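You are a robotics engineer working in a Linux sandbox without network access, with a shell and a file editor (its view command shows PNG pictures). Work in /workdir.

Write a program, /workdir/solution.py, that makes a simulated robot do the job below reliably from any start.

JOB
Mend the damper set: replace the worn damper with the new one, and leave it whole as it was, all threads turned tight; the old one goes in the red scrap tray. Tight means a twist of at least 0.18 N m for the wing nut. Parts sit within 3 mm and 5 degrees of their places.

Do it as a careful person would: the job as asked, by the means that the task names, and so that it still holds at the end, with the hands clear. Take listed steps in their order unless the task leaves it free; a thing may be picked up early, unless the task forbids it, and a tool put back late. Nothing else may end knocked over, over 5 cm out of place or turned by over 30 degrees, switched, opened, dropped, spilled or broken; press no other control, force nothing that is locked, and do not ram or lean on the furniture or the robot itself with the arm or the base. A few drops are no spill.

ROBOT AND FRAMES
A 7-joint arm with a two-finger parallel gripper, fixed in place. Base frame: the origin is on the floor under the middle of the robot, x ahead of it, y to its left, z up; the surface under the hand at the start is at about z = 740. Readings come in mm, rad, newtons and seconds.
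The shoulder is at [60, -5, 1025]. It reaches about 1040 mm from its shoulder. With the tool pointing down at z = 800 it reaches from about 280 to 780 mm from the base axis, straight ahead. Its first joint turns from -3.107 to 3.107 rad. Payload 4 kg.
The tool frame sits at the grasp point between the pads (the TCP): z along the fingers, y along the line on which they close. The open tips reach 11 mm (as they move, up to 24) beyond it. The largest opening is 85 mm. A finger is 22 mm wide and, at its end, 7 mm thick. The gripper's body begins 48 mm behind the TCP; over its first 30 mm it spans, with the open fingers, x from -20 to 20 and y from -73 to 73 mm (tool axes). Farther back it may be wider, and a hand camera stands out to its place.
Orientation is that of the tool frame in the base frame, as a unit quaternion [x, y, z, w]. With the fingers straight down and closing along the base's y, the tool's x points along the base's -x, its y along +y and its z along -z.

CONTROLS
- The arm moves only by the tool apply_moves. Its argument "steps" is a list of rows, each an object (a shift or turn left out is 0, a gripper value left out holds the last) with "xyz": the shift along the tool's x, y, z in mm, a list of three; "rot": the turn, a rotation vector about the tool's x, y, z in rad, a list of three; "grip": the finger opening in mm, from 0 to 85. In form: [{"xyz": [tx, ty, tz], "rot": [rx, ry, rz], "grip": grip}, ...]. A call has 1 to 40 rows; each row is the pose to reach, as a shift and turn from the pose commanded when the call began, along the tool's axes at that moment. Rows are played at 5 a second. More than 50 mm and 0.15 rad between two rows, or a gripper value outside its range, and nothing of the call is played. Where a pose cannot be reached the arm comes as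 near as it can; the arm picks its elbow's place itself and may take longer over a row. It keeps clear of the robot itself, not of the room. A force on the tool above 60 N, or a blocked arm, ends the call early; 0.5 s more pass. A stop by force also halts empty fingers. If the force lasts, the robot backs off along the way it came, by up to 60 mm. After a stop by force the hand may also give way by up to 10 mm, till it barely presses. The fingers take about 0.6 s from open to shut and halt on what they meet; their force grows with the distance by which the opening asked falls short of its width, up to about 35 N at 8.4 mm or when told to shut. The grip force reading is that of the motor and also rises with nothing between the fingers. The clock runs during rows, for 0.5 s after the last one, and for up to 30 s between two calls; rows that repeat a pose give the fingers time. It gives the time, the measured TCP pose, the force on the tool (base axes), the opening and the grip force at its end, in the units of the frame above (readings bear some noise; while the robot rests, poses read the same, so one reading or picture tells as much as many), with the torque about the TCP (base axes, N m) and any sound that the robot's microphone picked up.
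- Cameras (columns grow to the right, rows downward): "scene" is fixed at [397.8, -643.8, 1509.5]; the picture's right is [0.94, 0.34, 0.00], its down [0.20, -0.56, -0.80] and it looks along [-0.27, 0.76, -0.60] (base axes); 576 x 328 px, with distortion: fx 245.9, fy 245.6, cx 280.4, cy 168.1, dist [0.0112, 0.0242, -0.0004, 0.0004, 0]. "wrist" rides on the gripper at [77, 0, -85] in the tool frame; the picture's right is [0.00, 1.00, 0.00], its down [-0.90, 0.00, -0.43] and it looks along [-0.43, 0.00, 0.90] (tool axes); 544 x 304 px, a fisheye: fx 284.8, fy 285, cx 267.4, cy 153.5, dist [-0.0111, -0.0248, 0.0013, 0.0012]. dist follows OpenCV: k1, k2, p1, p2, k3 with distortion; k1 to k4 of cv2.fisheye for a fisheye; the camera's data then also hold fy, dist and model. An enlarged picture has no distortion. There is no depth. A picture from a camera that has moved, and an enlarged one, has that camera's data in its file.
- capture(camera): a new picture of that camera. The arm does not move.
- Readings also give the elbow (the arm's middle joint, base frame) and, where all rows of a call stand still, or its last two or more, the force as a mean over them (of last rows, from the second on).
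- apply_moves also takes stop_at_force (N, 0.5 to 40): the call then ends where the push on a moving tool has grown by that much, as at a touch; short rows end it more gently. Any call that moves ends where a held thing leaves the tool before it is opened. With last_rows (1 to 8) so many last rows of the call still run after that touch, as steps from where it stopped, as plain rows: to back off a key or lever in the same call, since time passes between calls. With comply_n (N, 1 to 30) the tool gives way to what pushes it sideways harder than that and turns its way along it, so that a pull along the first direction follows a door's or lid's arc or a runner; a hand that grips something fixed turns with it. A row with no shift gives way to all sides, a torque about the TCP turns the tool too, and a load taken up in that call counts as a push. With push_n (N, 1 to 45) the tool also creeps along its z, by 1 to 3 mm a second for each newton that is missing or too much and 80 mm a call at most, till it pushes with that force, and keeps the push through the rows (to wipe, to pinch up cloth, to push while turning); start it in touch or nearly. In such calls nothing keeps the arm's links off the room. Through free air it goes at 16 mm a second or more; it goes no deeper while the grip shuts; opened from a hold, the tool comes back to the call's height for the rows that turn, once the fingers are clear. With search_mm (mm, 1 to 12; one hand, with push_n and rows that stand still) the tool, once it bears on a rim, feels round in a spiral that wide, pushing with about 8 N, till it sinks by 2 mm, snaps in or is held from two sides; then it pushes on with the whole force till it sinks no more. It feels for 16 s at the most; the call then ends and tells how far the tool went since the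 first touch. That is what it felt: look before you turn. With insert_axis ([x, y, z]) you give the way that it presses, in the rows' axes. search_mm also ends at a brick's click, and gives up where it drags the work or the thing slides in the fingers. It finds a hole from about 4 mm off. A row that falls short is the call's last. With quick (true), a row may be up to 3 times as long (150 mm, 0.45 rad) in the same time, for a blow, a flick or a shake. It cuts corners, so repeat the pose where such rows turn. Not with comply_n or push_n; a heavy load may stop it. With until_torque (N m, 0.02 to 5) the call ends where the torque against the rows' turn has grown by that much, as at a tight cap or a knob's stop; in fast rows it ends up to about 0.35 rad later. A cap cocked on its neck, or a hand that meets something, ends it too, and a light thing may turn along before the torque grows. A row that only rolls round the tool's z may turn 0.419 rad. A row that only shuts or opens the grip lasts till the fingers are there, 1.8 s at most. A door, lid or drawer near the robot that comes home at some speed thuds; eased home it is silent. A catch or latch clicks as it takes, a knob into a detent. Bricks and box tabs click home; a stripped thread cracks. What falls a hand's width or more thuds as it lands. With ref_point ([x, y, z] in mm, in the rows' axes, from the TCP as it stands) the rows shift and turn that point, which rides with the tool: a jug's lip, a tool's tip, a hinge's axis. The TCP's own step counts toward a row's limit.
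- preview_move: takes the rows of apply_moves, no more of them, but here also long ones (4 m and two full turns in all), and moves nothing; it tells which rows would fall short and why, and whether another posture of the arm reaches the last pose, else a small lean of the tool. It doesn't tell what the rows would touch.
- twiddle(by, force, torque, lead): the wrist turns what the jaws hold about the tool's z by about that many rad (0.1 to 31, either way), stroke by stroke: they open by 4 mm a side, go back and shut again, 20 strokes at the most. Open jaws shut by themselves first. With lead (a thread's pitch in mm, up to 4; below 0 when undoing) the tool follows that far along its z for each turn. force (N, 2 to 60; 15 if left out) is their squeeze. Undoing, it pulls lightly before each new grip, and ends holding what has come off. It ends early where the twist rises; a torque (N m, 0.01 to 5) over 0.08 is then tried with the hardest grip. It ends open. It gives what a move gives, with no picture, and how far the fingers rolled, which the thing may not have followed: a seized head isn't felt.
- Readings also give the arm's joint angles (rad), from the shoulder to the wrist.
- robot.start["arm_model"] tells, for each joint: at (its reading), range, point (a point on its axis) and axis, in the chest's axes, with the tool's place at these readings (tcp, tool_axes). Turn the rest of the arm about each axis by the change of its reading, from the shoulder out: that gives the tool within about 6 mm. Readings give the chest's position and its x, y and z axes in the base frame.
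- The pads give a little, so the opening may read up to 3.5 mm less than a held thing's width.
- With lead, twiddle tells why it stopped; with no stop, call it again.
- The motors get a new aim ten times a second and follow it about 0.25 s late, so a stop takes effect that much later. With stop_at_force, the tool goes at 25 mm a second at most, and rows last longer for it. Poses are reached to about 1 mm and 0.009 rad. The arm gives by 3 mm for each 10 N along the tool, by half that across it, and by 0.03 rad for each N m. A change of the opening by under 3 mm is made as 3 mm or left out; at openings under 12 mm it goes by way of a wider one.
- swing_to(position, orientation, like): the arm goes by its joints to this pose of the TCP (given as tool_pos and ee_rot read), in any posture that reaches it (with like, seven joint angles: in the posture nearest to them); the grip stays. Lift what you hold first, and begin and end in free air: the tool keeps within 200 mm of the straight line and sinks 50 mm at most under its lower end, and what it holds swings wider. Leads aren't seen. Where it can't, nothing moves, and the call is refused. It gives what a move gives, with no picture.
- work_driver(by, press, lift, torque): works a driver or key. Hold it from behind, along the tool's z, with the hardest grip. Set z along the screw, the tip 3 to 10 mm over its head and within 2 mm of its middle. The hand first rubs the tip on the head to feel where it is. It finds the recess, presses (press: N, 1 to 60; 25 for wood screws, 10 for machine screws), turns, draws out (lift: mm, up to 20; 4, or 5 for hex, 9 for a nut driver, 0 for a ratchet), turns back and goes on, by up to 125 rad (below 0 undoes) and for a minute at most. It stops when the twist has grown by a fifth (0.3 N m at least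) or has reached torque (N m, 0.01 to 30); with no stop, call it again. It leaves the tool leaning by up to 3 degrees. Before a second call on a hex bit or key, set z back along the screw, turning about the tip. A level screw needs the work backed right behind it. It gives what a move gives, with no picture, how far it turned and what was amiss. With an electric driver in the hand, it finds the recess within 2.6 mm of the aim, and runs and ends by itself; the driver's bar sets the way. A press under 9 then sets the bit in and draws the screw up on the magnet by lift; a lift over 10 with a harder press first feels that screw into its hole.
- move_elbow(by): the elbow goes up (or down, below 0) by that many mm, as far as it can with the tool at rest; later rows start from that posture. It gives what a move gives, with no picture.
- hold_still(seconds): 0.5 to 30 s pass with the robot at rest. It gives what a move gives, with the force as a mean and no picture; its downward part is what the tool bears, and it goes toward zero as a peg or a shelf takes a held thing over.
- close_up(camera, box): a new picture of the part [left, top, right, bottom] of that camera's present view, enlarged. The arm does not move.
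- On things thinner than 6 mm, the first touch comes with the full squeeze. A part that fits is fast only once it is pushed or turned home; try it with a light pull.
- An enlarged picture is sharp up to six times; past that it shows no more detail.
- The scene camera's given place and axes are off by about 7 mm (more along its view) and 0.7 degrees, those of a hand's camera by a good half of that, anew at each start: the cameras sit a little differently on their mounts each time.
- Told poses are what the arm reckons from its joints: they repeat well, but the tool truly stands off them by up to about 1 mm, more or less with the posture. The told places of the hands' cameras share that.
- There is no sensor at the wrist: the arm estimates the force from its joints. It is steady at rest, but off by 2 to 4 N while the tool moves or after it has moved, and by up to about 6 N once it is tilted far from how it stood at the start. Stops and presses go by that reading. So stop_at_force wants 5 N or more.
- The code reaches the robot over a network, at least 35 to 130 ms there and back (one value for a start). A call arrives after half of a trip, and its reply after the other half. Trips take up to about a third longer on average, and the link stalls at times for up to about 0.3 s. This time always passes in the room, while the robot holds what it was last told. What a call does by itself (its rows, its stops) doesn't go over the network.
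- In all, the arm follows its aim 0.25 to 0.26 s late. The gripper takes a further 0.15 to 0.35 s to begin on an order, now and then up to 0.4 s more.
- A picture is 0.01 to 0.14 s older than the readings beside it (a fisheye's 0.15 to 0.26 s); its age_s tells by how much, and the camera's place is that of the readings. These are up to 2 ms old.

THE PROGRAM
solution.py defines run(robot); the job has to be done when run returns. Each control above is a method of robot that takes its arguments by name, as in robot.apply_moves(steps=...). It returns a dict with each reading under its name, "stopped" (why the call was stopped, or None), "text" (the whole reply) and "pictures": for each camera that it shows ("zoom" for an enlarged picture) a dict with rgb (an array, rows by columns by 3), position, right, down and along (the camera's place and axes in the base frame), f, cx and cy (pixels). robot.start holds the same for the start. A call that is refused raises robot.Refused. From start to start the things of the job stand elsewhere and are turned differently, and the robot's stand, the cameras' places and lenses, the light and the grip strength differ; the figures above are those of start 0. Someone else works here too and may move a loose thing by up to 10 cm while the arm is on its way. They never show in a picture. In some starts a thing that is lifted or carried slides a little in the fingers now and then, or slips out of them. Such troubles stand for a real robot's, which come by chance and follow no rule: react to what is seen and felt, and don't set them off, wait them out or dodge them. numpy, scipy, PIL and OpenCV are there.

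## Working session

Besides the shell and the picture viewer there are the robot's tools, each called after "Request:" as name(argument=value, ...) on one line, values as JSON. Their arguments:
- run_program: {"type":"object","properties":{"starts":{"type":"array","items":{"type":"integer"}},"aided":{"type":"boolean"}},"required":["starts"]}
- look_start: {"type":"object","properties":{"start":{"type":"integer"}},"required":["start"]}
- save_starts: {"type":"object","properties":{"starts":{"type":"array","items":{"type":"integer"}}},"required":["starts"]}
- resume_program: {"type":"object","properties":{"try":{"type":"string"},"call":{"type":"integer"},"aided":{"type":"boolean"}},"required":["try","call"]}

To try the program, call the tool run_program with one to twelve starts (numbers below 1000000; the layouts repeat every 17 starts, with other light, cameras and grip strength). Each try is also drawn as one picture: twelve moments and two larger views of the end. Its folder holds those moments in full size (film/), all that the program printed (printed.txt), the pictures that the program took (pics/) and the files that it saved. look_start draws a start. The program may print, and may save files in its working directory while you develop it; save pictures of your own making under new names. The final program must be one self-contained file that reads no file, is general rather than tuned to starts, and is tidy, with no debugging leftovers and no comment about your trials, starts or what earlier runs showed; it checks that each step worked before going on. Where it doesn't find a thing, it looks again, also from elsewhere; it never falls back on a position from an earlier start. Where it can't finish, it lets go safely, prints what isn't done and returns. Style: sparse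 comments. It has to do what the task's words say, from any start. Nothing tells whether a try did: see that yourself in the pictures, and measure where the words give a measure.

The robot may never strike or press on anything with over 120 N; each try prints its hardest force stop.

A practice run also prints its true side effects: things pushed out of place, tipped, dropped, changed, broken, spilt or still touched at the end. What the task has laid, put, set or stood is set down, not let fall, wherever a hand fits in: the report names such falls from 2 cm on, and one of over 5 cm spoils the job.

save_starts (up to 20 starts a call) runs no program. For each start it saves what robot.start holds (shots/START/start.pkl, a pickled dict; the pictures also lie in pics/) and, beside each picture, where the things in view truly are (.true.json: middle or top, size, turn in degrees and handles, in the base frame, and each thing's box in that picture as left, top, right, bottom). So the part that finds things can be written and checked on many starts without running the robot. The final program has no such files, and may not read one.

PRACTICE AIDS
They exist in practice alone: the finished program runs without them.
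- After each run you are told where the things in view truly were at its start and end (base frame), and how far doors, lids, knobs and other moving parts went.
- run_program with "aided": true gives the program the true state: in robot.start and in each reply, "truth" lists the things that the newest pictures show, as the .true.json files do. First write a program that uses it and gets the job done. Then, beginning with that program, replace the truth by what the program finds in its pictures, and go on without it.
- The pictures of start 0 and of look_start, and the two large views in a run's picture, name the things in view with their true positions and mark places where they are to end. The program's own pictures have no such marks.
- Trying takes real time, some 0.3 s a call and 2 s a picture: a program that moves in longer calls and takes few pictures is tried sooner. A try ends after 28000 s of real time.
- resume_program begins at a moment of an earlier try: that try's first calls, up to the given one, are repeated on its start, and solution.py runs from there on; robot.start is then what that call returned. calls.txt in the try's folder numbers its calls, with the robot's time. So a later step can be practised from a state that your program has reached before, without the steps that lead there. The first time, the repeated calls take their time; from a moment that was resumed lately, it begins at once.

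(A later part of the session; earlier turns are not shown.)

```bash
cd /workdir && cat src/e_find.py src/f_arm.py
```

```text
# ---------------------------------------------------------------- finding things

def within(x, y, x0=-1.0, y0=-1.0):
    return lambda u, v: (u < x) & (v < y) & (u > x0) & (v > y0)


def border(x, y, width):
    return lambda u, v: (u < x + width) & (v < y + width) & ((u > x) | (v > y))


# How a thing looks from above: its height, its size, the cell for the search, and (colour, weight, region).
SET_LOOK = 60, 180, 6, [("gold", 0.4, within(102, 104, 77)), ("gold", -0.4, within(25, 100)), ("other", 0.3, within(90, 115)),
                        ("green", 0.3, border(112, 140, 24)), ("gold", -0.5, border(125, 150, 24)),
                        ("red", -0.5, within(90, 115))]
TRAY_LOOK = 18, 115, 4, [("red", 1, within(62, 72)), ("red", -1, border(67, 77, 10))]
FELT_LOOK = 15, 38, 1.5, [("white", 1, within(25, 4, 9)), ("white", -0.7, within(5.5, 4)), ("white", -1, border(29, 11, 6)),
                          ("other", -0.3, border(29, 24, 6))]


def scan(shot, look, centre, half, count=1):
    """The places round a centre that best show a look, as (score, pose); half a turn is not told apart."""
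    height, size, cell, pattern = look
    span, near = np.arange(-half - size, half + size, cell), np.arange(-int(size / cell), int(size / cell) + 1) * cell
    points = lattice(centre[0] + span, centre[1] + span, [TABLE + height]).reshape(len(span), -1, 3)
    uv, seen = shot.project(points), shot.sees(points)
    layers = {name: np.float32(lookup(shot.paint[name], uv) * seen) for name, _, _ in pattern}
    yaws = np.linspace(0, PI, int(1.5 * size / cell), endpoint=False)
    best, turned = np.full(seen.shape, -1.0), np.zeros(seen.shape)
    for yaw in yaws:
        u, v = abs(lattice(near, near) @ turn(yaw * EZ)[:2, :2]).T.reshape(2, len(near), -1)
        kernels = dict.fromkeys(layers, 0)
        for name, weight, region in pattern:
            kernels[name] += weight * region(u, v) / region(u, v).sum()
        score = sum(cv2.filter2D(layers[name], -1, kernels[name], borderType=cv2.BORDER_CONSTANT) for name in layers)
        turned[score > best] = yaw
        best = np.maximum(best, score)
    best[norm(points[..., :2] - centre[:2]) > half] = -1
    places = []
    for _ in range(count):
        i = np.unravel_index(best.argmax(), best.shape)
        places.append((best[i], level(*points[i][:2], turned[i], height)))
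        best[norm(points - points[i]) < 0.6 * size] = -1
    return places


def resting(shape, R, place):
    """The pose in which a shape, turned by R, lies with its middle over a place."""
    corners = shape.corners @ R.T
    low, high = corners.min(0), corners.max(0)
    return place - vec(*(low + high)[:2] / 2, low[2]), R


def lying(pitch, roll=0.0, yaw=0.0):
    """A damper's axes: at pitch 0 the wire lies under the head, at PI it lies on top."""
    return turn(yaw * EZ) @ turn((PI / 2 + pitch) * EX) @ turn(roll * EZ)


def on_ray(shot, point, z):
    return point + (shot.eye - point) * (z - point[2]) / (shot.eye[2] - point[2])


def damper_guesses(shot, felts):
    for flip in (0, PI):
        for pitch, roll in ((0, 0), (0, 0.38), (0, -0.38), (0.73, 0), (PI / 2, 0), (PI, 0)):
            R = turn(flip * EZ) @ felts[1] @ lying(pitch, roll)
            middle = put(resting(DAMPER, R, TABLE * EZ), -10.5 * EZ)
            yield on_ray(shot, felts[0], middle[2] + 3) - 3 * EZ + 10.5 * R[:, 2], R


def best_fit(shots, shape, guesses, spread, reach, others=()):
    """Fits each guess roughly, the best few finely, and returns the best pose with its agreement."""
    rough = [fit(shots, shape, guess, spread, (reach, 0.6 * reach, 0.35 * reach), others) for guess in guesses]
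    rough.sort(key=lambda result: -result[1])
    fine = [fit(shots, shape, pose, spread, (0.4 * reach, 1.2, 0.8, 0.5), others) for pose, _ in rough[:3]]
    return max(fine, key=lambda result: result[1])


def place_camera(shots, shape, pose, spread):
    """Fits the shape in each shot alone, then finds the camera's mount and the pose that agree with all."""
    guesses = [pose] + [(pose[0] + shift, pose[1]) for shift in lattice([-8, 8], [-8, 8], [0])]
    found = [best_fit([shot], shape, guesses, (8, 8, 8, 0.015, 0.015, 0.02), 10) for shot in shots]
    corners, prior = lattice([-100, 100], [-110, 110], [10, 100]), np.r_[spread, MOUNT_SPREAD]
    seen = [(shot, shot.project(put(alone, corners)), ramp(score, 0.3, 0.5)) for shot, (alone, score) in zip(shots, found)]

    def residual(x):
        points, mount = put(nudge(pose, x * prior), corners), (x * prior)[6:]
        return np.concatenate([x] + [weight * (shot.project(points, mount) - uv).ravel() for shot, uv, weight in seen])

    x = least_squares(residual, np.zeros(len(prior)), loss="soft_l1").x * prior
    shots[0].mount[:] = x[6:]
    return nudge(pose, x)


def square(centre, half):
    return centre + lattice([-half, half], [-half, half], [0])


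def bare(shots, points, shaded=False):
    """Which points lie over bare table. Dark green may be a glossy wall, so there the space above must be empty too."""
    columns = (points * [1, 1, 0])[:, None] + np.outer(TABLE + np.arange(0, 91, 7), EZ)
    free = np.zeros(len(points), bool)
    for shot in shots:
        uv = shot.project(columns)
        green = (lookup(shot.green, uv) > 0.8) & shot.inside(uv)
        free |= green[:, 0] & ((lookup(shot.lit, uv[:, 0]) > 0.8) | green.all(1) | shaded)
    return free


def covered(shot, things):
    """The pixels on and round the (shape, pose) things."""
    mask = np.zeros(shot.rgb.shape[:2], np.uint8)
    for shape, pose in things:
        uv = shot.project(put(pose, shape.points))
        if shot.inside(uv).any():
            cv2.fillConvexPoly(mask, cv2.convexHull(np.int32(uv[shot.inside(uv, -30)] + 0.5)), 1)
    return cv2.dilate(mask, None, iterations=2) > 0


def changes(old, new, gone, present):
    """How surely each pixel shows something new, by two pictures from one place; NaN where there is no telling."""
    points = put(new.camera(), lattice([-150, 0, 150], [-100, 0, 100], [330]))
    shift = cv2.estimateAffine2D(old.project(points), new.project(points))[0]
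    was = cv2.warpAffine(old.logs, shift, new.logs.shape[1::-1], borderMode=cv2.BORDER_REPLICATE)
    now = new.logs - np.median(new.logs - was, (0, 1))
    step = now - np.clip(now, (cv2.erode(was, None) + was) / 2, (cv2.dilate(was, None) + was) / 2)
    sure = ramp(norm(cv2.medianBlur(step, 3) * [1, 0.8, 0.22]), 0.035, 0.1)
    sure[covered(new, [thing for thing in gone if on_table(*thing)])] = 1
    sure[covered(new, [thing for thing in gone if not on_table(*thing)] + present)] = np.nan
    return np.float32(np.where(new.paint["green"] > 0.9, 0, sure))


def on_table(shape, pose):
    return put(pose, shape.corners)[:, 2].min() < TABLE + 3.2 and put(pose, shape.middle)[2] < TABLE + 25


def presence(views, blocker, points):
    """How surely something new stands at each point, by the (shot, changes) views that have it in sight."""
    votes = np.array([np.where(shot.inside(uv := shot.project(points)), lookup(image, uv), np.nan) for shot, image in views])
    likely, back = np.nansum(votes, 0) > 0.8, inverse(blocker[1])
    for row, (shot, _) in zip(votes, views):
        hidden = ~shot.sees(points[likely]) | blocker[0].hides(put(back, shot.eye), put(back, points[likely]))
        row[likely] = np.where(hidden, np.nan, row[likely])
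    return np.nansum(votes, 0) / (np.isfinite(votes).sum(0) + 0.6) * likely


def lumps(shape, sense, bench, last, count=5):
    """Places on the bench where most is new within the shape's size; those near its last place are favoured."""
    axes = np.arange(-400, 190, 4.0), np.arange(-480, 480, 4.0), np.arange(3, 140, 4.0)
    cells = put(bench, lattice(*axes))
    volume = np.concatenate([sense(part) for part in np.array_split(cells, 6)]).reshape([len(axis) for axis in axes])
    mass = ndimage.gaussian_filter(ramp(volume, 0.45, 0.85), shape.body.std(0).max() / 6, mode="constant").ravel()
    mass *= 0.5 ** (norm((cells - last)[:, :2]) / 150)
    for _ in range(count):
        yield (middle := cells[mass.argmax()])
        mass[norm((cells - middle)[:, :2]) < 0.6 * shape.radius + 12] = 0


def likely_poses(shape, sense, centre, count=60):
    """Poses near a centre in which the shape fills what is new and little else, the best first, and the best merit."""
    rng = np.random.default_rng(0)
    cell, half = 1.2 + shape.radius / 50, 1.4 * shape.radius + 22
    axes = [np.arange(c - half, c + half, cell) for c in centre[:2]] + [np.arange(TABLE, TABLE + 170, cell)]
    cells = lattice(*axes)
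    volume = sense(cells)
    grid = np.pad(volume.reshape([len(axis) for axis in axes]), 1)
    probes = np.vstack([shape.body[:80], rng.choice(shape.points, 40), shape.scatter(3.5, 7)[:90]]) - shape.middle

    def merit(p, turned):
        points = p[:, None] + probes @ turned.inv().as_matrix()
        values = grid[tuple(np.int32(np.clip((points - cells[0]) / cell + 1.5, 0, np.array(grid.shape) - 1)).T)]
        return values[:120].mean(0) - 0.6 * values[120:].mean(0) - ramp(norm((p - centre)[:, :2]), 0.4 * half, half)

    odds = volume ** 6 * np.exp(-(norm((cells - centre)[:, :2]) / shape.radius) ** 2) + 1e-12
    p, turned = cells[rng.choice(len(cells), 1500, p=odds / odds.sum())], Rotation.random(1500, random_state=1)
    best = merit(p, turned)
    for size in np.geomspace(1, 0.1, 140):
        steps = size * rng.normal(size=(2, len(p), 3)) * rng.random((2, len(p), 1)) ** 2
        q, tried = p + 0.5 * shape.radius * steps[0], Rotation.from_rotvec(0.8 * steps[1]) * turned
        better = (score := merit(q, tried)) > best
        p[better], turned[better], best[better] = q[better], tried[better], score[better]
    kept = []
    for i in np.argsort(-best):
        if len(kept) < count and all(norm(p[i] - p[k]) > 5 or (turned[i].inv() * turned[k]).magnitude() > 0.4 for k in kept):
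            kept.append(i)
    return [(p[i] - turned[i].apply(shape.middle), turned[i].as_matrix()) for i in kept], best.max()


def any_fit(shots, shape, guesses, others):
    """Fits a shape that may lie any way up, and tries the poses that look much like the best one."""
    spread = np.r_[4, 4, 4, np.full(3, 6 / shape.radius)]
    long, across = np.eye(3)[np.argsort(-shape.body.std(0))[:2]]
    best = best_fit(shots, shape, guesses, spread, 5, others)
    for _ in range(3):
        twins = [swivel(swivel(best[0], shape.middle, roll * long), shape.middle, flip * across)
                 for roll, flip in lattice(np.arange(12) * PI / 6, [0, PI])]
        twins += [chain(best[0], (shift * long, np.eye(3))) for shift in np.linspace(-0.3, 0.3, 13) * shape.radius]
        last, best = best, max(best, best_fit(shots, shape, twins, spread, 5, others), key=lambda result: result[1])
        if best[1] < last[1] + 0.03:
            break
    return best


# ---------------------------------------------------------------- the arm

TALL = 105.0  # the height over the table at which the hand travels


class Kinematics:
    """The arm as two links with a ball wrist and the elbow up."""

    def __init__(self, start):
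        model = start["arm_model"]
        chest = vec(*start["chest position"]), np.array(start["chest axes"], float).T
        points = put(chest, np.array(model["point"]))
        self.shoulder = vec(*points[0][:2], points[1][2])
        self.upper, self.fore = norm(points[3] - points[1]), norm(points[5] - points[3])
        self.hand = norm(put(chest, vec(*model["tcp"])) - points[5])
        self.reach = self.upper + self.fore - 4.5
        self.limits = np.array(model["range"])[:, 1]
        self.axes = list(zip(points, np.array(model["axis"]) @ chest[1].T, model["at"]))
        self.tool = chain(chest, (vec(*model["tcp"]), np.array(model["tool_axes"], float).T))

    def forward(self, joints):
        pose = self.tool
        for (point, axis, at), q in zip(self.axes[::-1], joints[::-1]):
            R = turn(axis * (q - at))
            pose = chain((point - R @ point, R), pose)
        return pose

    def wrist(self, pose):
        return pose[0] - self.hand * pose[1][:, 2]

    def stretch(self, pose):
        return norm(self.wrist(pose) - self.shoulder)

    def bearing(self, pose):
        return heading(pose[0] - self.shoulder)

    def twist(self, pose):
        """The hand's turn from where its camera faces away from the shoulder."""
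        return wrap(heading(pose[1][:, 1]) + PI / 2 - self.bearing(pose))

    def posture(self, pose):
        way, a, b = self.wrist(pose) - self.shoulder, self.upper, self.fore
        d = np.clip(norm(way), a - b + 1, a + b - 1)
        lean = np.arctan2(norm(way[:2]), way[2]) - np.arccos((a * a + d * d - b * b) / (2 * a * d))
        bend = np.arccos((d * d - a * a - b * b) / (2 * a * b))
        M = (turn(heading(way) * EZ) @ turn((lean + bend) * EY)).T @ pose[1]
        return vec(heading(way), lean, 0, bend, -heading(M[:, 2]), np.arccos(M[2, 2]), heading(M[2]))

    def ease(self, pose):
        """The least margin, about in rad, to a joint's end or a singular posture; below 0 the pose will not do."""
        q, slack = self.posture(pose), self.reach - self.stretch(pose)
        return min((self.limits - 0.08 - abs(q)).min(), q[1] - 0.1, q[5] - 0.2, 2.3 - abs(q[4]), slack / 100)


class Arm:
    def __init__(self, robot):
        self.robot = robot
        self.model = Kinematics(robot.start)
        self.mount, self.table = np.zeros(7), None
        self.held, self.load = None, np.zeros((0, 3))
        self.hills, self.barred = [], []
        self.read(robot.start)
        self.aim = self.pose

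    def read(self, reply):
        self.pose = vec(*reply["tool_pos"]), Rotation.from_quat(reply["ee_rot"]).as_matrix()
        self.joints = vec(*reply["joint angles"])
        self.opening = reply["opening"]
        self.force, self.torque = vec(*reply["ft_force"]), vec(*reply["wrist_torque"])
        self.stopped = reply["stopped"]

    @property
    def lag(self):
        """How much higher the tool stands than it was told to."""
        return self.pose[0][2] - self.aim[0][2]

    def check_hold(self):
        if self.held and (self.opening < self.held - 4.5 or "left the" in (self.stopped or "")):
            self.held, self.load = None, self.load[:0]
            raise Trouble("a part slipped out of the fingers")

    def play(self, poses, **options):
        """Goes through the poses. Returns False where a force, a torque or the arm's reach ended the way."""
        for first in range(0, len(poses), 40):
            back, part = inverse(self.aim), poses[first:first + 40]
            rows = [chain(back, pose) for pose in part]
            self.read(self.robot.apply_moves(steps=[{"xyz": p.tolist(), "rot": rotvec(R).tolist()} for p, R in rows],
                                             **options))
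            short = norm(self.pose[0] - part[-1][0]) > 8 or norm(rotvec(self.pose[1] @ part[-1][1].T)) > 0.06
            self.aim = self.pose if self.stopped or short else part[-1]
            self.check_hold()
            if self.stopped or short:
                return False
        return True

    def line(self, goal, step=20.0, **options):
        return self.play(stepwise(self.aim, goal, step, 0.12), **options)

    def rise(self, by, step=15.0, **options):
        return self.line(self.lifted(self.aim, self.aim[0][2] + by) if by > 0 else raised(self.aim, by), step, **options)

    def lower(self, goal, step=2.0):
        """Goes down to the goal or to a touch, and returns how much of the way is left."""
        for _ in range(4):
            if self.line(goal, step, stop_at_force=6) and self.lag < 1.5:
                return 0.0
            touch = self.aim = self.pose
            if touch[0][2] - goal[0][2] < 2:
                break
            self.rise(-2, 1.0)
            if self.lag > 1.2:
                self.line(touch)
                break
        return self.pose[0][2] - goal[0][2]

    def spin(self, angle, rise=0.0, step=0.4, **options):
        """Rolls the hand about its own axis; a positive angle is counter-clockwise from above."""
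        n = min(int(abs(angle) / step) + 1, 40)
        rows = [{"xyz": [0, 0, -rise * k / n], "rot": [0, 0, -angle * k / n]} for k in range(1, n + 1)]
        start, goal = self.aim, chain(self.aim, (-rise * EZ, turn(-angle * EZ)))
        self.read(self.robot.apply_moves(steps=rows, **options))
        turned = angle / 2 + wrap(heading(self.pose[1][:, 0]) - heading(start[1][:, 0]) - angle / 2)
        whole = not self.stopped and abs(turned - angle) < 0.1
        self.aim = goal if whole else chain(start, (-rise * turned / angle * EZ, turn(-turned * EZ)))
        self.check_hold()
        return angle if whole else turned

    def arc(self, start, goal):
        """Poses on a way round the shoulder that keeps the last joint within its range."""
        model = self.model
        ends = []
        for p, R in (start, goal):
            bearing, twist = model.bearing((p, R)), model.twist((p, R))
            lean = rotvec(turn(-(bearing + twist) * EZ) @ R @ pointing(0).T)
            ends.append(np.r_[bearing, twist, norm((p - model.shoulder)[:2]), p[2], lean])
        change = ends[1] - ends[0]
        length = norm(vec(change[0] * max(ends[0][2], ends[1][2]), change[2], change[3]))
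        n = int(max(length / (25 if self.held else 35), (abs(change[0] + change[1]) + norm(change[4:])) / 0.135)) + 1
        poses = []
        for k in range(1, n):
            bearing, twist, radius, z, *lean = ends[0] + change * k / n
            p = vec(*model.shoulder[:2], z) + radius * vec(np.cos(bearing), np.sin(bearing), 0)
            poses.append((p, turn((bearing + twist) * EZ) @ turn(lean) @ pointing(0)))
        return [start] + poses + [goal]

    def shortfall(self, pose, floor):
        """How far the hand and its load lie under the height that is safe for travel."""
        points = put(pose, np.vstack([hand_points(round(self.opening)), self.load]))
        safe = np.interp(norm((points - pose[0])[:, :2]), [65, 100], [floor, max(floor, TALL)])
        for frame, half, height in self.hills:
            over = (abs(put(inverse(frame), points)[:, :2]) < half).all(1)
            safe[over] = np.maximum(safe[over], height)
        return (TABLE + safe - points[:, 2]).max()

    def lifted(self, pose, z):
        """The pose raised to z, and drawn in as far as the arm's reach and its wrist demand."""
        model, (p, R) = self.model, raised(pose, max(z - pose[0][2], 0))
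        inward = unit((model.shoulder - model.wrist(pose)) * [1, 1, 0])
        for drawn in range(0, 300, 2):
            pose = p + drawn * inward, R
            if model.stretch(pose) < model.reach and model.posture(pose)[5] < model.limits[5] - 0.08:
                break
        return pose

    def go(self, goal, floor=TALL):
        """Moves through free air: straight up, across at a safe height, and straight down."""
        way = self.arc(self.aim, goal)
        lacks = [self.shortfall(pose, floor) for pose in way]
        height = max((pose[0][2] + lack for pose, lack in zip(way, lacks) if lack > 0), default=0)
        way = [self.lifted(pose, height) for pose in way]
        if way[0][0][2] > self.aim[0][2] + 1 and not self.line(way[0]):
            raise Trouble("the way up is barred")
        self.raise_elbow()
        smooth = self.joints[5] > 0.1 and all(self.model.ease(pose) > -0.08 for pose in way[3:-1])
        if not (smooth and self.play([pose for a, b in zip(way, way[1:]) for pose in stepwise(a, b, 45, 0.145)])):
            if smooth and self.stopped:
                raise Trouble("the hand met something on its way")
            self.swing(goal)
        self.raise_elbow()
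        if self.joints[5] < 0:
            self.swing(goal)
        for _ in range(3):
            if norm(self.aim[0] - goal[0]) < 0.1 or self.line(goal):
                return self.settle(goal, 1.2, 1)
            if self.stopped:
                break
            self.raise_elbow()
        self.barred.append(goal)
        raise Trouble("the way down is barred")

    def swing(self, goal):
        """Goes by the joints, in short hops, to a pose well over the goal."""
        for floor in (200, 260, 320):
            start, end = (self.lifted(pose, pose[0][2] + self.shortfall(pose, floor)) for pose in (self.aim, goal))
            self.line(start)
            target = self.model.posture(end)
            hops = np.linspace(self.joints, target, int(abs(target - self.joints).max() / 0.7) + 2)[1:]
            if all(self.shortfall(self.model.forward(joints), 170) < 0 for joints in hops[:-1]):
                break
        for joints in hops:
            p, R = self.model.forward(joints)
            with suppress(self.robot.Refused):  # the next hop may do instead
                self.read(self.robot.swing_to(position=p.tolist(), like=joints.tolist(),
                                              orientation=Rotation.from_matrix(R).as_quat().tolist()))
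                self.aim = self.pose
                self.check_hold()
                if norm(self.pose[0] - p) > 10:
                    raise Trouble("the hand met something on its way")
        if norm(self.pose[0] - p) > 10 or norm(rotvec(self.pose[1] @ R.T)) > 0.1:
            raise Trouble("the arm finds no way")
        self.line(end)

    def settle(self, goal, tolerance=0.3, tries=4):
        """Works off what the arm's friction leaves of the way to the goal."""
        for _ in range(tries):
            if max(norm(self.pose[0] - goal[0]), 100 * norm(rotvec(self.pose[1] @ goal[1].T))) < tolerance:
                break
            self.aim = self.pose
            self.line(goal)
        self.aim = goal

    def raise_elbow(self):
        if abs(self.joints[2]) > 0.55:
            with suppress(self.robot.Refused):
                self.read(self.robot.move_elbow(by=300))
                self.check_hold()

    def grip(self, opening):
        self.held, self.load = None, self.load[:0]
        self.read(self.robot.apply_moves(steps=[{"grip": float(opening)}]))
        return self.opening

    def rest(self):
        self.read(self.robot.hold_still(seconds=0.5))
        self.check_hold()

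    def snap(self, points=None):
        """A picture from the hand: whole, or enlarged round the given points."""
        self.rest()
        if points is None:
            picture = self.lens = self.robot.capture(camera="wrist")["pictures"]["wrist"]
        else:
            whole = Shot(self.lens, self.pose[0], self.opening, self.mount, self.table)
            whole.tool = self.pose
            uv = np.clip(whole.project(points), 0, whole.size - 1)
            half = np.clip(np.ptp(uv, axis=0).max() / 2, 45, 150)
            middle = np.clip((uv.min(0) + uv.max(0)) / 2, half, whole.size - half)
            box = [int(v) for v in np.r_[middle - half, middle + half]]
            picture = self.robot.close_up(camera="wrist", box=box)["pictures"]["zoom"]
        return Shot(picture, self.pose[0], self.opening, self.mount, self.table)

    def view(self, target, distance, yaw, tilt=0.0):
        """Points the hand camera at the target from about that side, as the arm's reach allows."""
        across = unit(np.cross(target - self.model.shoulder, EZ))
        for swerve in (0, 0.5, -0.5, 1, -1, 2, -2):
            for lean in (0, 0.2, -0.2, 0.4, -0.4):
                R = turn(lean * across) @ pointing(yaw + swerve, tilt)
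                pose = target - R @ (CAMERA_PLACE + distance * CAMERA_AXES[:, 2]), R
                while self.shortfall(pose, 70) > 0:
                    pose = chain(pose, (-10 * CAMERA_AXES[:, 2], np.eye(3)))
                if self.model.ease(pose) > 0.1:
                    return self.go(pose, 70)
        raise Trouble("a place cannot be looked at")
```

```bash
cd /workdir && cat src/g_parts.py src/h_bench.py
```

```text
# ---------------------------------------------------------------- the loose parts

PLAY = 12.0  # how much wider than a part the fingers open
NUT_GRIP = 26.0
ASKEW = lattice([-6, 0, 6], [-0.14, 0, 0.14], [-0.22, -0.11, 0, 0.11, 0.22])


def pinch_grasp(pose, point, axis, width, approach, depth, askew=(0, 0, 0), floor=TABLE):
    """The tool pose, clear of the floor, that pinches a part; askew is a shift, a lean and a turn of the fingers."""
    R = pose[1] @ np.array([np.cross(axis, approach), axis, approach]).T @ turn(vec(askew[1], 0, askew[2]))
    grasp = put(pose, point) + R @ vec(askew[0], 0, depth - tip_reach(width)), R
    hand = np.vstack([hand_points(round(width)), hand_points(round(width + PLAY))])
    return raised(grasp, max(0, floor + 1.4 - put(grasp, hand[hand[:, 2] > 0])[:, 2].min()))


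def end_grasp(pose, angle, flip=-1, depth=9):
    """Takes a damper by its ends; at angle 0 from over its head, below 0 from the wire's side."""
    return pinch_grasp(pose, np.zeros(3), flip * EX, 54, vec(0, -np.sin(angle), -np.cos(angle)), depth)


def nut_grasp(pose, flip=0.0):
    """Takes a nut by its hub, with the pads along its wings."""
    return pose[0] + NUT_GRIP * EZ, pointing(heading(pose[1][:, 0]) + flip)


def wing_grasp(pose, side):
    """Takes a nut that lies on its wing tips across them, leaning so that it can be stood up."""
    return pinch_grasp(pose, 13.4 * EZ, EX, 31.6, unit(vec(0, -side, -0.1)), 5)


def rail_grasp(pose, side=1):
    """Takes the rail off its middle, so that the camera has one of the holes in view."""
    return put(pose, vec(0, 38 * side, 26)), pointing(heading(side * pose[1][:, 1]))


class Part:
    """A loose part. Each kind lists its pinches as (cost, point, closing axis, width), the ways up in which it can be
    laid down as (cost, axes), and its stages: the ways up in which it then lies, each with the grasp that follows."""

    angles, depths, leans, overlap, caution = np.arange(-1.12, 1.13, 0.07), (9, 5), (0,), 1.5, 0.0
    near, clearance, length, headings, stages = vec(-190, 0, 0), 50, 0, 32, ()

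    def __init__(self):
        self.first = None  # where it was first seen
        self.pose = None   # where it was last seen or left
        self.grip = None   # its pose in the tool's frame while it is held
        self.spot = None   # the free place chosen for it
        self.astray = False

    def bite(self, grasp, point, axis, width):
        """How much more of the pads than it needs a pinch has on the part; below 0 it will not hold."""
        x, _, z = put(chain(inverse(grasp), self.pose), point + np.outer([width / 2, -width / 2], axis)).T
        return tip_reach(width) - z.max() - self.overlap if grasp[1][2, 2] < -0.42 and abs(x.mean()) < 9.5 else -1.0

    def lets_in(self, grasp, opening):
        """Whether the open fingers come down round the part without touching it."""
        points = put(chain(inverse(grasp), self.pose), self.shape.points)
        return all(fingers(round(opening)).gap(points - dz * grasp[1][2]).min() > 0.5 for dz in (0, 8, 16))

    def grasps(self, askews):
        """The ways to pinch the part as it lies, as (cost, grasp, width); it is cheap to bring it nearer to its use."""
        up, lowest = self.pose[1][2], put(self.pose, self.shape.points)[:, 2].min()
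        floor = lowest if lowest > TABLE + 2.5 else TABLE
        for cost, point, axis, width in self.pinches:
            down = unit(axis * (axis @ up) - up)
            for angle, flip, depth in lattice(self.angles, [1, -1], self.depths) if abs(axis @ up) < 0.7 else ():
                for askew in askews:
                    grasp = pinch_grasp(self.pose, point, flip * axis, width, turn(angle * axis) @ down, depth, askew, floor)
                    bite = self.bite(grasp, point, axis, width)
                    if bite > 0:
                        grip = chain(inverse(grasp), self.pose)
                        effort = grasp[1][2, 2] - 0.05 * bite + self.caution * max(2 - bite, 0) + norm(askew * [0.04, 2, 2])
                        yield cost + effort + self.ways_up(grip, width, 3)[0][0], grasp, width

    def ways_up(self, grip, width, drop):
        """The rests that the hand allows, the best first, as (cost, axes, how high the part hangs when the hand is down)."""
        as_held = pointing(0) @ grip[1]
        rests = self.rests + [(8, turn((PI / 2 - heading(as_held[:, 1])) * EZ) @ as_held)]
        ups = np.array([axes[2] for _, axes in rests]).T
        local = np.vstack([hand_points(round(width)), hand_points(round(width) + 8)])
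        hand = put(inverse(grip), local) @ ups - 0.045 * (tip_reach(width) - local[:, 2:])
        hangs = ((self.shape.corners @ ups).min(0) - hand.min(0)).clip(0)
        costs = [cost for cost, _ in rests] + 0.2 * hangs + grip[1][2] @ ups
        return [(costs[i], rests[i][1], hangs[i]) for i in np.argsort(costs) if hangs[i] < drop or i == len(self.rests)]

    def orient(self, pose, shots):
        return pose


class Damper(Part):
    name, shape, width, opening = "worn damper", DAMPER, 54.0, 66.0
    pinches = [(0, np.zeros(3), EX, 54.0), *((1.5, vec(x, 0, -3.1), EZ, 28.0) for x in (-12, 0, 12)),
               *((1.5, vec(x, 0, 2), EY, 11.4) for x in (-17, 17))]
    rests = [(cost, lying(pitch)) for cost, pitch in ((0, 0), (0, 0.71), (0, PI), (0.3, 0.35), (0.5, 2.8), (0.5, 3.5), (0.8, 3.65))]


class NewDamper(Damper):
    """It has to lie with its wire on top before it can be taken from over its head."""

    name, near, clearance = "new damper", vec(-230, -100, 0), 90
    rests = [(cost, lying(pitch)) for cost, pitch in ((0, PI), (0.2, 2.8), (0.4, 2.5), (0.5, 3.5), (0.8, 3.65), (3, 0.71), (5, 0))]
    stages = (lying(0.71), partial(end_grasp, angle=PI, flip=1)), (lying(PI), partial(end_grasp, angle=-0.55))

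    def ready_grasps(self):
        grasps = (end_grasp(self.pose, angle, -1, depth) for angle, depth in lattice(np.arange(-0.5, -0.75, -0.05), self.depths))
        return [grasp for grasp in grasps if self.bite(grasp, *self.pinches[0][1:]) > 0]


class Nut(Part):
    name, shape, width, opening = "wing nut", NUT, 14.0, 44.0
    leans, overlap, caution = (0, -0.17, 0.17, -0.34, 0.34), -0.5, 1.0
    pinches = [(0, 13.4 * EZ, EX, 31.6), (0.3, 5 * EZ, EY, 14.0), (6, 9 * EZ, EZ, 17.9),
               *((1, vec(x, 0, 13.4), EY, 3.1) for x in (-19, 19))]
    rests = [(0, np.eye(3)), *((3 * tilt, turn(tilt * vec(np.cos(a), np.sin(a), 0)))
                               for tilt, a in lattice([0.25, 0.5], np.arange(8) * PI / 4)),
             *((4, turn(tilt * EX)) for tilt in (-2.12, 2.12)),
             *((5.5, turn(tilt * EX) @ turn(roll * EZ)) for tilt, roll in lattice([-PI / 2, PI / 2], [-0.34, 0.34]))]
    stages = (np.eye(3), nut_grasp), *((turn(2.12 * side * EX), partial(wing_grasp, side=side)) for side in (1, -1))

    def ready_grasps(self):
        return [nut_grasp(self.pose, flip) for flip in (0, PI) if self.pose[1][2, 2] > 0.99]


class Rail(Part):
    """It is rolled a face at a time, by a grasp that leans one way and is laid down leaning the other."""

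    name, shape, width, opening, side = "rail", RAIL, 18.0, 40.0, 1
    angles, depths, leans, overlap, length, headings = np.arange(-0.45, 0.5, 0.15), (5, -1), (0, -0.3, 0.3), -4.5, 240, 2
    pinches = [(abs(abs(y) - 38) / 50, vec(0, y, 8), axis, width)
               for y in (-70, -38, 0, 38, 70) for axis, width in ((EX, 17.8), (EZ, 16.0))]
    rests = [(1.5 * roll + (roll > 0.7) + (roll > 2.2), turn(way * roll * EY))
             for roll, way in lattice([0, 0.3, 0.4, 0.5, 0.6, PI / 2, 1.8, 1.9, 2.0, 2.08, 2.16, PI], [-1, 1])]
    stages = (np.eye(3), rail_grasp),

    def ready_grasps(self):
        return [rail_grasp(self.pose, side) for side in (self.side, -self.side) if self.pose[1][2, 2] > 0.99]

    def orient(self, pose, shots):
        """Its edges look the same upside down and end for end; the felt and its last pose tell which it is."""
        points = np.vstack([lattice([-5, 0, 5], np.arange(-80, 81, 8), [0]), lattice([-8, 8], np.arange(-80, 81, 8), [1.5])])

        def felt(guess):
            seen = [(shot, put(guess, points[~RAIL.hides(put(inverse(guess), shot.eye), points)])) for shot in shots]
            return sum((shot.colour("felt", spots[shot.sees(spots)]) - 0.3).sum() for shot, spots in seen)

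        pose = max(pose, swivel(pose, 10.05 * EZ, PI * EY), key=felt)
        return swivel(pose, 0 * EZ, PI * EZ) if pose[1][:, 1] @ self.pose[1][:, 1] < 0 else pose


# ---------------------------------------------------------------- the bench

RASH = 50.0  # the burden of a pose in which the hand may well meet something
PLAN = np.arange(-600, 300, 5), np.arange(-650, 600, 5)


class Bench:
    """Knows where the set and the loose parts are, and where there is room."""

    def __init__(self, robot):
        self.arm = Arm(robot)
        self.slots, self.rail_on = tuple(range(len(SLOTS))), True
        self.nuts, self.rail, self.new, self.worn = [Nut(), Nut()], Rail(), NewDamper(), Damper()
        self.parts = *self.nuts, self.rail, self.new, self.worn
        self.holding, self.tray = None, None
        self.reserved, self.trodden = np.zeros((0, 3)), KDTree(np.zeros((1, 2)))

    @property
    def model(self):
        return set_shape(self.slots, self.rail_on), self.frame

    @property
    def bulk(self):
        return bulk_shape(self.rail_on, tuple(nut.pose is None for nut in self.nuts)), self.frame

    def others(self, part):
        """The other loose parts whose places are known."""
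        return [(other.shape, other.pose) for other in self.parts
                if other.pose and not other.astray and other not in (part, self.holding)]

    def note(self, part, pose):
        """Keeps where a part lies, and every place where one has lain."""
        part.first, part.pose, part.astray = part.first or pose, pose, False
        self.trodden = KDTree(np.vstack([self.trodden.data, put(pose, part.shape.body[:200])[:, :2]]))

    def set_frame(self, frame):
        """The bench's frame is the set's, with x turned away from the robot."""
        self.frame = frame
        away = (frame[0] - self.arm.model.shoulder) @ frame[1][:, 0] > 0
        self.ahead = heading(frame[1][:, 0]) + (0 if away else PI)
        self.bench = level(*frame[0][:2], self.ahead)
        behind = put(self.bench, 500 * EX), self.bench[1]  # where the leaflet stands
        self.arm.hills = [(frame, (125, 155), 148), (behind, (300, 290), 290)]

    def view(self, target, distance, side=0.0, tilt=0.42):
        """Points the camera at the target, with empty fingers opened out of its sight."""
        arm = self.arm
        if not self.holding and arm.opening < 80:
            arm.rise(max(arm.shortfall(arm.aim, 70), 0))
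            arm.grip(85)
        arm.view(target, distance, self.ahead + side, tilt)

    def look_round(self, point, half, distance, more=()):
        """Enlarged pictures of a place from its two sides, and from more if asked."""
        facing = heading(self.arm.pose[1][:, 0]) - self.ahead
        first, last = sorted((PI / 2, -PI / 2), key=lambda side: abs(wrap(side - facing)))
        shots = []
        for side in (first, *more, last):
            self.view(point, distance, side, 0.05)
            shots.append(self.arm.snap(square(point, half)))
        return shots

    def search(self, look, least, last, first=()):
        """Yields likely places of a thing on the table: round its last pose, then all over the bench."""
        places = [(last[0], 130), (last[0], 250)] if last else []
        spots = (*first, (-20, -210), (-230, -200), (-230, 50), (-20, 230), (-230, 280), (-230, -450), (130, 0))
        for place, half in places + [(put(self.bench, vec(x, y, 0)), 200) for x, y in dict.fromkeys(spots)]:
            place = vec(*place[:2], TABLE)
            for tilt in (0.42, 0.8):  # glare may spoil one view
                self.view(place, 130 + half, 0, tilt)
                shot = self.arm.snap(square(place, half) if half < 140 else None)
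                yield from (pose for score, pose in scan(shot, look, place, 1.3 * half, 3)
                            if score > least - 0.1 * (tilt > 0.5) and put(inverse(self.bench), pose[0])[0] < 145)

    def hints(self, shot):
        _, tray = scan(shot, TRAY_LOOK, np.zeros(2), 900)[0]
        places = [(score + 0.2 * (150 < norm(pose[0] - tray[0]) < 420), pose)
                  for score, pose in scan(shot, SET_LOOK, np.zeros(2), 800, 3) if norm(pose[0][:2]) > 400]
        return [pose for score, pose in sorted(places, key=lambda place: -place[0]) if score > 0.55]

    def first_shots(self):
        arm, pictures = self.arm, self.arm.robot.start["pictures"]
        wrist = arm.snap()
        arm.table, spot = wrist.table, arm.pose[0]
        yield Shot(pictures["scene"])
        yield wrist
        for twist in (0, 1.2, -1.2, 2.2, -2.2):
            arm.go((vec(*spot[:2], TABLE + 380), pointing(heading(spot) + twist, 0.8 if twist else 0.5)))
            yield arm.snap()

    def find_set(self):
        for shot in self.first_shots():
            for hint in self.hints(shot):
                if self.spot_set(hint):
                    return
        raise Trouble("the damper set is nowhere to be seen")

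    def spot_set(self, hint):
        self.set_frame(hint)
        self.view(put(self.bench, -30 * EX), 440)
        whole = self.arm.snap()
        self.arm.table = whole.table = whole.table_colour()
        _, place = scan(whole, SET_LOOK, hint[0], 200)[0]
        guess = level(*place[0][:2], heading(place[1][:, 0]))
        shots = [self.arm.snap(square(guess[0] + 40 * EZ, 160))]
        spread = vec(15, 15, 4, 0.01, 0.01, 0.1)
        guess, _ = fit(shots, set_shape((), self.rail_on, False), guess, spread, (16, 12, 8, 5, 3))
        frame, score = max((fit(shots, self.model[0], (guess[0], turn(flip * EZ) @ guess[1]), spread / 3, (3, 2, 1.5, 1))
                            for flip in (0, PI)), key=lambda result: result[1])
        if score > 0.35:
            self.set_frame(level(*frame[0][:2], heading(frame[1][:, 0])))
        return score > 0.35

    def calibrate(self):
        """Measures the set and the hand camera's mount together, from all sides."""
        shots = []
        for pose in ((270, 0, 0.1), (240, -PI / 2, 0.7), (260, -PI / 2, -0.15), (240, PI / 2, -0.1), (240, PI / 2, 0.6)):
            self.view(put(self.frame, 70 * EZ), *pose)
            shots.append(self.arm.snap(put(self.frame, lattice([-105, 105], [-130, 130], [70]))))
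        frame, spread = self.frame, (8, 8, 0.6, 0.002, 0.002, 0.03)
        for _ in range(2):
            frame = level(*frame[0][:2], heading(frame[1][:, 0]))
            frame = place_camera(shots, set_shape(self.slots, self.rail_on, False), frame, spread)
            frame, score = fit(shots, self.model[0], frame, spread, (3, 2, 1.5, 1, 0.7, 0.5), calibrate=True)
        if score < 0.45:
            raise Trouble("the set cannot be measured")
        self.set_frame(frame)
        return shots

    def find_tray(self):
        for place in self.search(TRAY_LOOK, 0.6, None, [(-20, 230)]):
            self.view(place[0], 330)
            shot = self.arm.snap()
            score, pose = scan(shot, TRAY_LOOK, place[0], 40)[0]
            if score > 0.7:
                self.tray = level(*pose[0][:2], heading(pose[1][:, 0]))
                return shot
        raise Trouble("the scrap tray is nowhere to be seen")

    def survey(self):
        """Pictures of the whole bench, always from the same places."""
        shots = []
        for x, y, z, *pose in ((0, 60, 40, 290, PI / 2, 0.3), (0, 0, 40, 290, 0, 0.1), (0, -60, 40, 290, -PI / 2, 0.3),
                               (-20, -190, 0, 330), (-190, -380, 0, 440), (-190, -60, 0, 440), (-190, 250, 0, 440),
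                               (-20, 190, 0, 330)):
            self.view(put(self.bench, vec(x, y, z)), *pose)
            shots.append(self.arm.snap())
        return shots

    def draw_plan(self, shots):
        """Maps where the table is bare, and where its front edge runs."""
        local = lattice(*PLAN, [0])
        free = bare(shots, put(self.bench, local))
        self.plan = np.pad(free.reshape(len(PLAN[0]), -1), 1)
        self.front = np.percentile(local[free & (local[:, 0] < 0) & (abs(local[:, 1]) < 200), 0], 3)

    def bare_on_plan(self, points):
        cells = (put(inverse(self.bench), points)[:, :2] - [PLAN[0][0], PLAN[1][0]]) / 5 + 1.5
        return self.plan[tuple(np.int32(cells.clip(0, np.array(self.plan.shape) - 1)).T)]

    def clear(self, shots, points):
        """Which points have nothing unknown under them, by these shots or, where they do not show it, by the plan."""
        feet, planned = points * [1, 1, 0] + TABLE * EZ, self.bare_on_plan(points)
        shaded = planned | (self.bulk[0].gap(put(inverse(self.frame), feet)) < 28)
        seen = np.any([shot.sees(feet, 6) for shot in shots], 0)
        return bare(shots, points, shaded) | planned & ~seen | (self.trodden.query(points[:, :2])[0] < 8)

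    def burden(self, part, pose, opening, shots=()):
        """0 for an easy pose, more where the arm is cramped or things may be near, infinite where there is no room."""
        ease, wrist = self.arm.model.ease(pose), put(inverse(self.bench), self.arm.model.wrist(pose))
        local = hand_points(round(opening))
        points, margin = put(pose, local), 0.8 + 0.045 * (tip_reach(opening) - local[:, 2])
        height = points[:, 2] - TABLE
        if ease < 0.03 or (height < margin - 1).any() or abs(wrist[1] + 100) > 570 or wrist[0] > 160:
            return np.inf
        if any(norm((p - pose[0]) * [1, 1, 0.4]) < 15 and norm(rotvec(R @ pose[1].T)) < 0.3 for p, R in self.arm.barred):
            return np.inf
        if (self.bulk[0].gap(put(inverse(self.frame), points)) < margin).any():
            return np.inf
        trays = [(TRAY, self.tray)] * bool(self.tray)
        graze = max(((margin + 6 * (shape is not TRAY) - shape.gap(put(inverse(frame), points))).max()
                     for shape, frame in self.others(part) + trays), default=0)
        if graze > 5.5:
            return np.inf
        unknown = (height < 110) & (put(inverse(self.bench), points)[:, 0] > self.front)
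        for shape, frame in [self.bulk] + trays:
            unknown &= shape.gap(put(inverse(frame), points) * [1, 1, 0] + EZ) > 8
        unknown[unknown] = ~self.clear(shots, points[unknown])
        rash = graze > 0 or (height[unknown] < 58).any()
        return RASH * rash + max(graze, 0) + unknown.sum() / 30 + 3 * max(0.35 - ease, 0)

    def yaws(self, part):
        return self.ahead + np.arange(part.headings) * 2 * PI / part.headings

    def next_burden(self, part, stage, yaw, spot):
        """The burden of taking a part again that has come to lie like this."""
        axes, grasp = stage
        return min(self.burden(part, raised(grasp(resting(part.shape, turn(yaw * EZ) @ axes, spot)), 2), part.opening), 3)

    def spot_burden(self, part, spot):
        burdens = [np.array([self.next_burden(part, stage, yaw, spot) for yaw in self.yaws(part)]) for stage in part.stages]
        return sum((row + 0.15 * np.roll(row, len(row) // 2)).min() + 0.3 * row.mean() for row in burdens)

    def free_spot(self, part):
        """A bare place in front of the set, at an easy reach."""
        xs, ys = np.arange(-430, -40, 10), np.arange(-600, 510, 10)
        local = lattice(xs, ys, [0])
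        cells = put(self.bench, local)
        radius = norm((cells - self.arm.model.shoulder)[:, :2])
        awkward = norm(local - part.near) / 4 + abs(radius - radius.clip(420, 590)) + 1e3 * (abs(local[:, 1] + 90) > 420)
        taken = np.vstack([self.reserved] + [put(pose, shape.body[:100]) for shape, pose in self.others(part)])
        untaken = norm(cells[:, None, :2] - taken[:, :2]).min(1, initial=99) > 10
        for _ in range(4):
            free = np.uint8(self.bare_on_plan(cells) & untaken).reshape(len(xs), -1)
            room = 10 * cv2.distanceTransform(np.pad(free, 1), cv2.DIST_L2, 5)[1:-1, 1:-1]
            cost = awkward + 5 * (part.clearance - cv2.erode(room, np.ones((1, part.length // 10 + 1))).ravel()).clip(0)
            shortlist = [i for i in np.argsort(cost) if not (local[i] % 30).any()][:30]
            spot = cells[min(shortlist, key=lambda i: cost[i] + 200 * self.spot_burden(part, cells[i]))]
            if self.looks_bare(part, spot):
                return spot
            self.draw_plan(self.survey())
            untaken &= norm(cells - spot) > 20
        raise Trouble(f"there is no free place for the {part.name}")

    def looks_bare(self, part, spot):
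        """Whether nothing but the part itself shows round a spot."""
        self.view(spot, 330)
        shot, half = self.arm.snap(), 40 + part.length / 2
        patch = spot + lattice(np.arange(-40, 41, 8), np.arange(-half, half + 1, 8), [0]) @ self.bench[1].T
        back = inverse(chain(self.arm.pose, part.grip) if part.grip else part.pose)
        patch = patch[~part.shape.hides(put(back, shot.eye), put(back, patch), 3 if part.grip else 12) & shot.sees(patch)]
        return bare([shot], patch, self.bare_on_plan(patch)).sum() >= 0.97 * len(patch)
```

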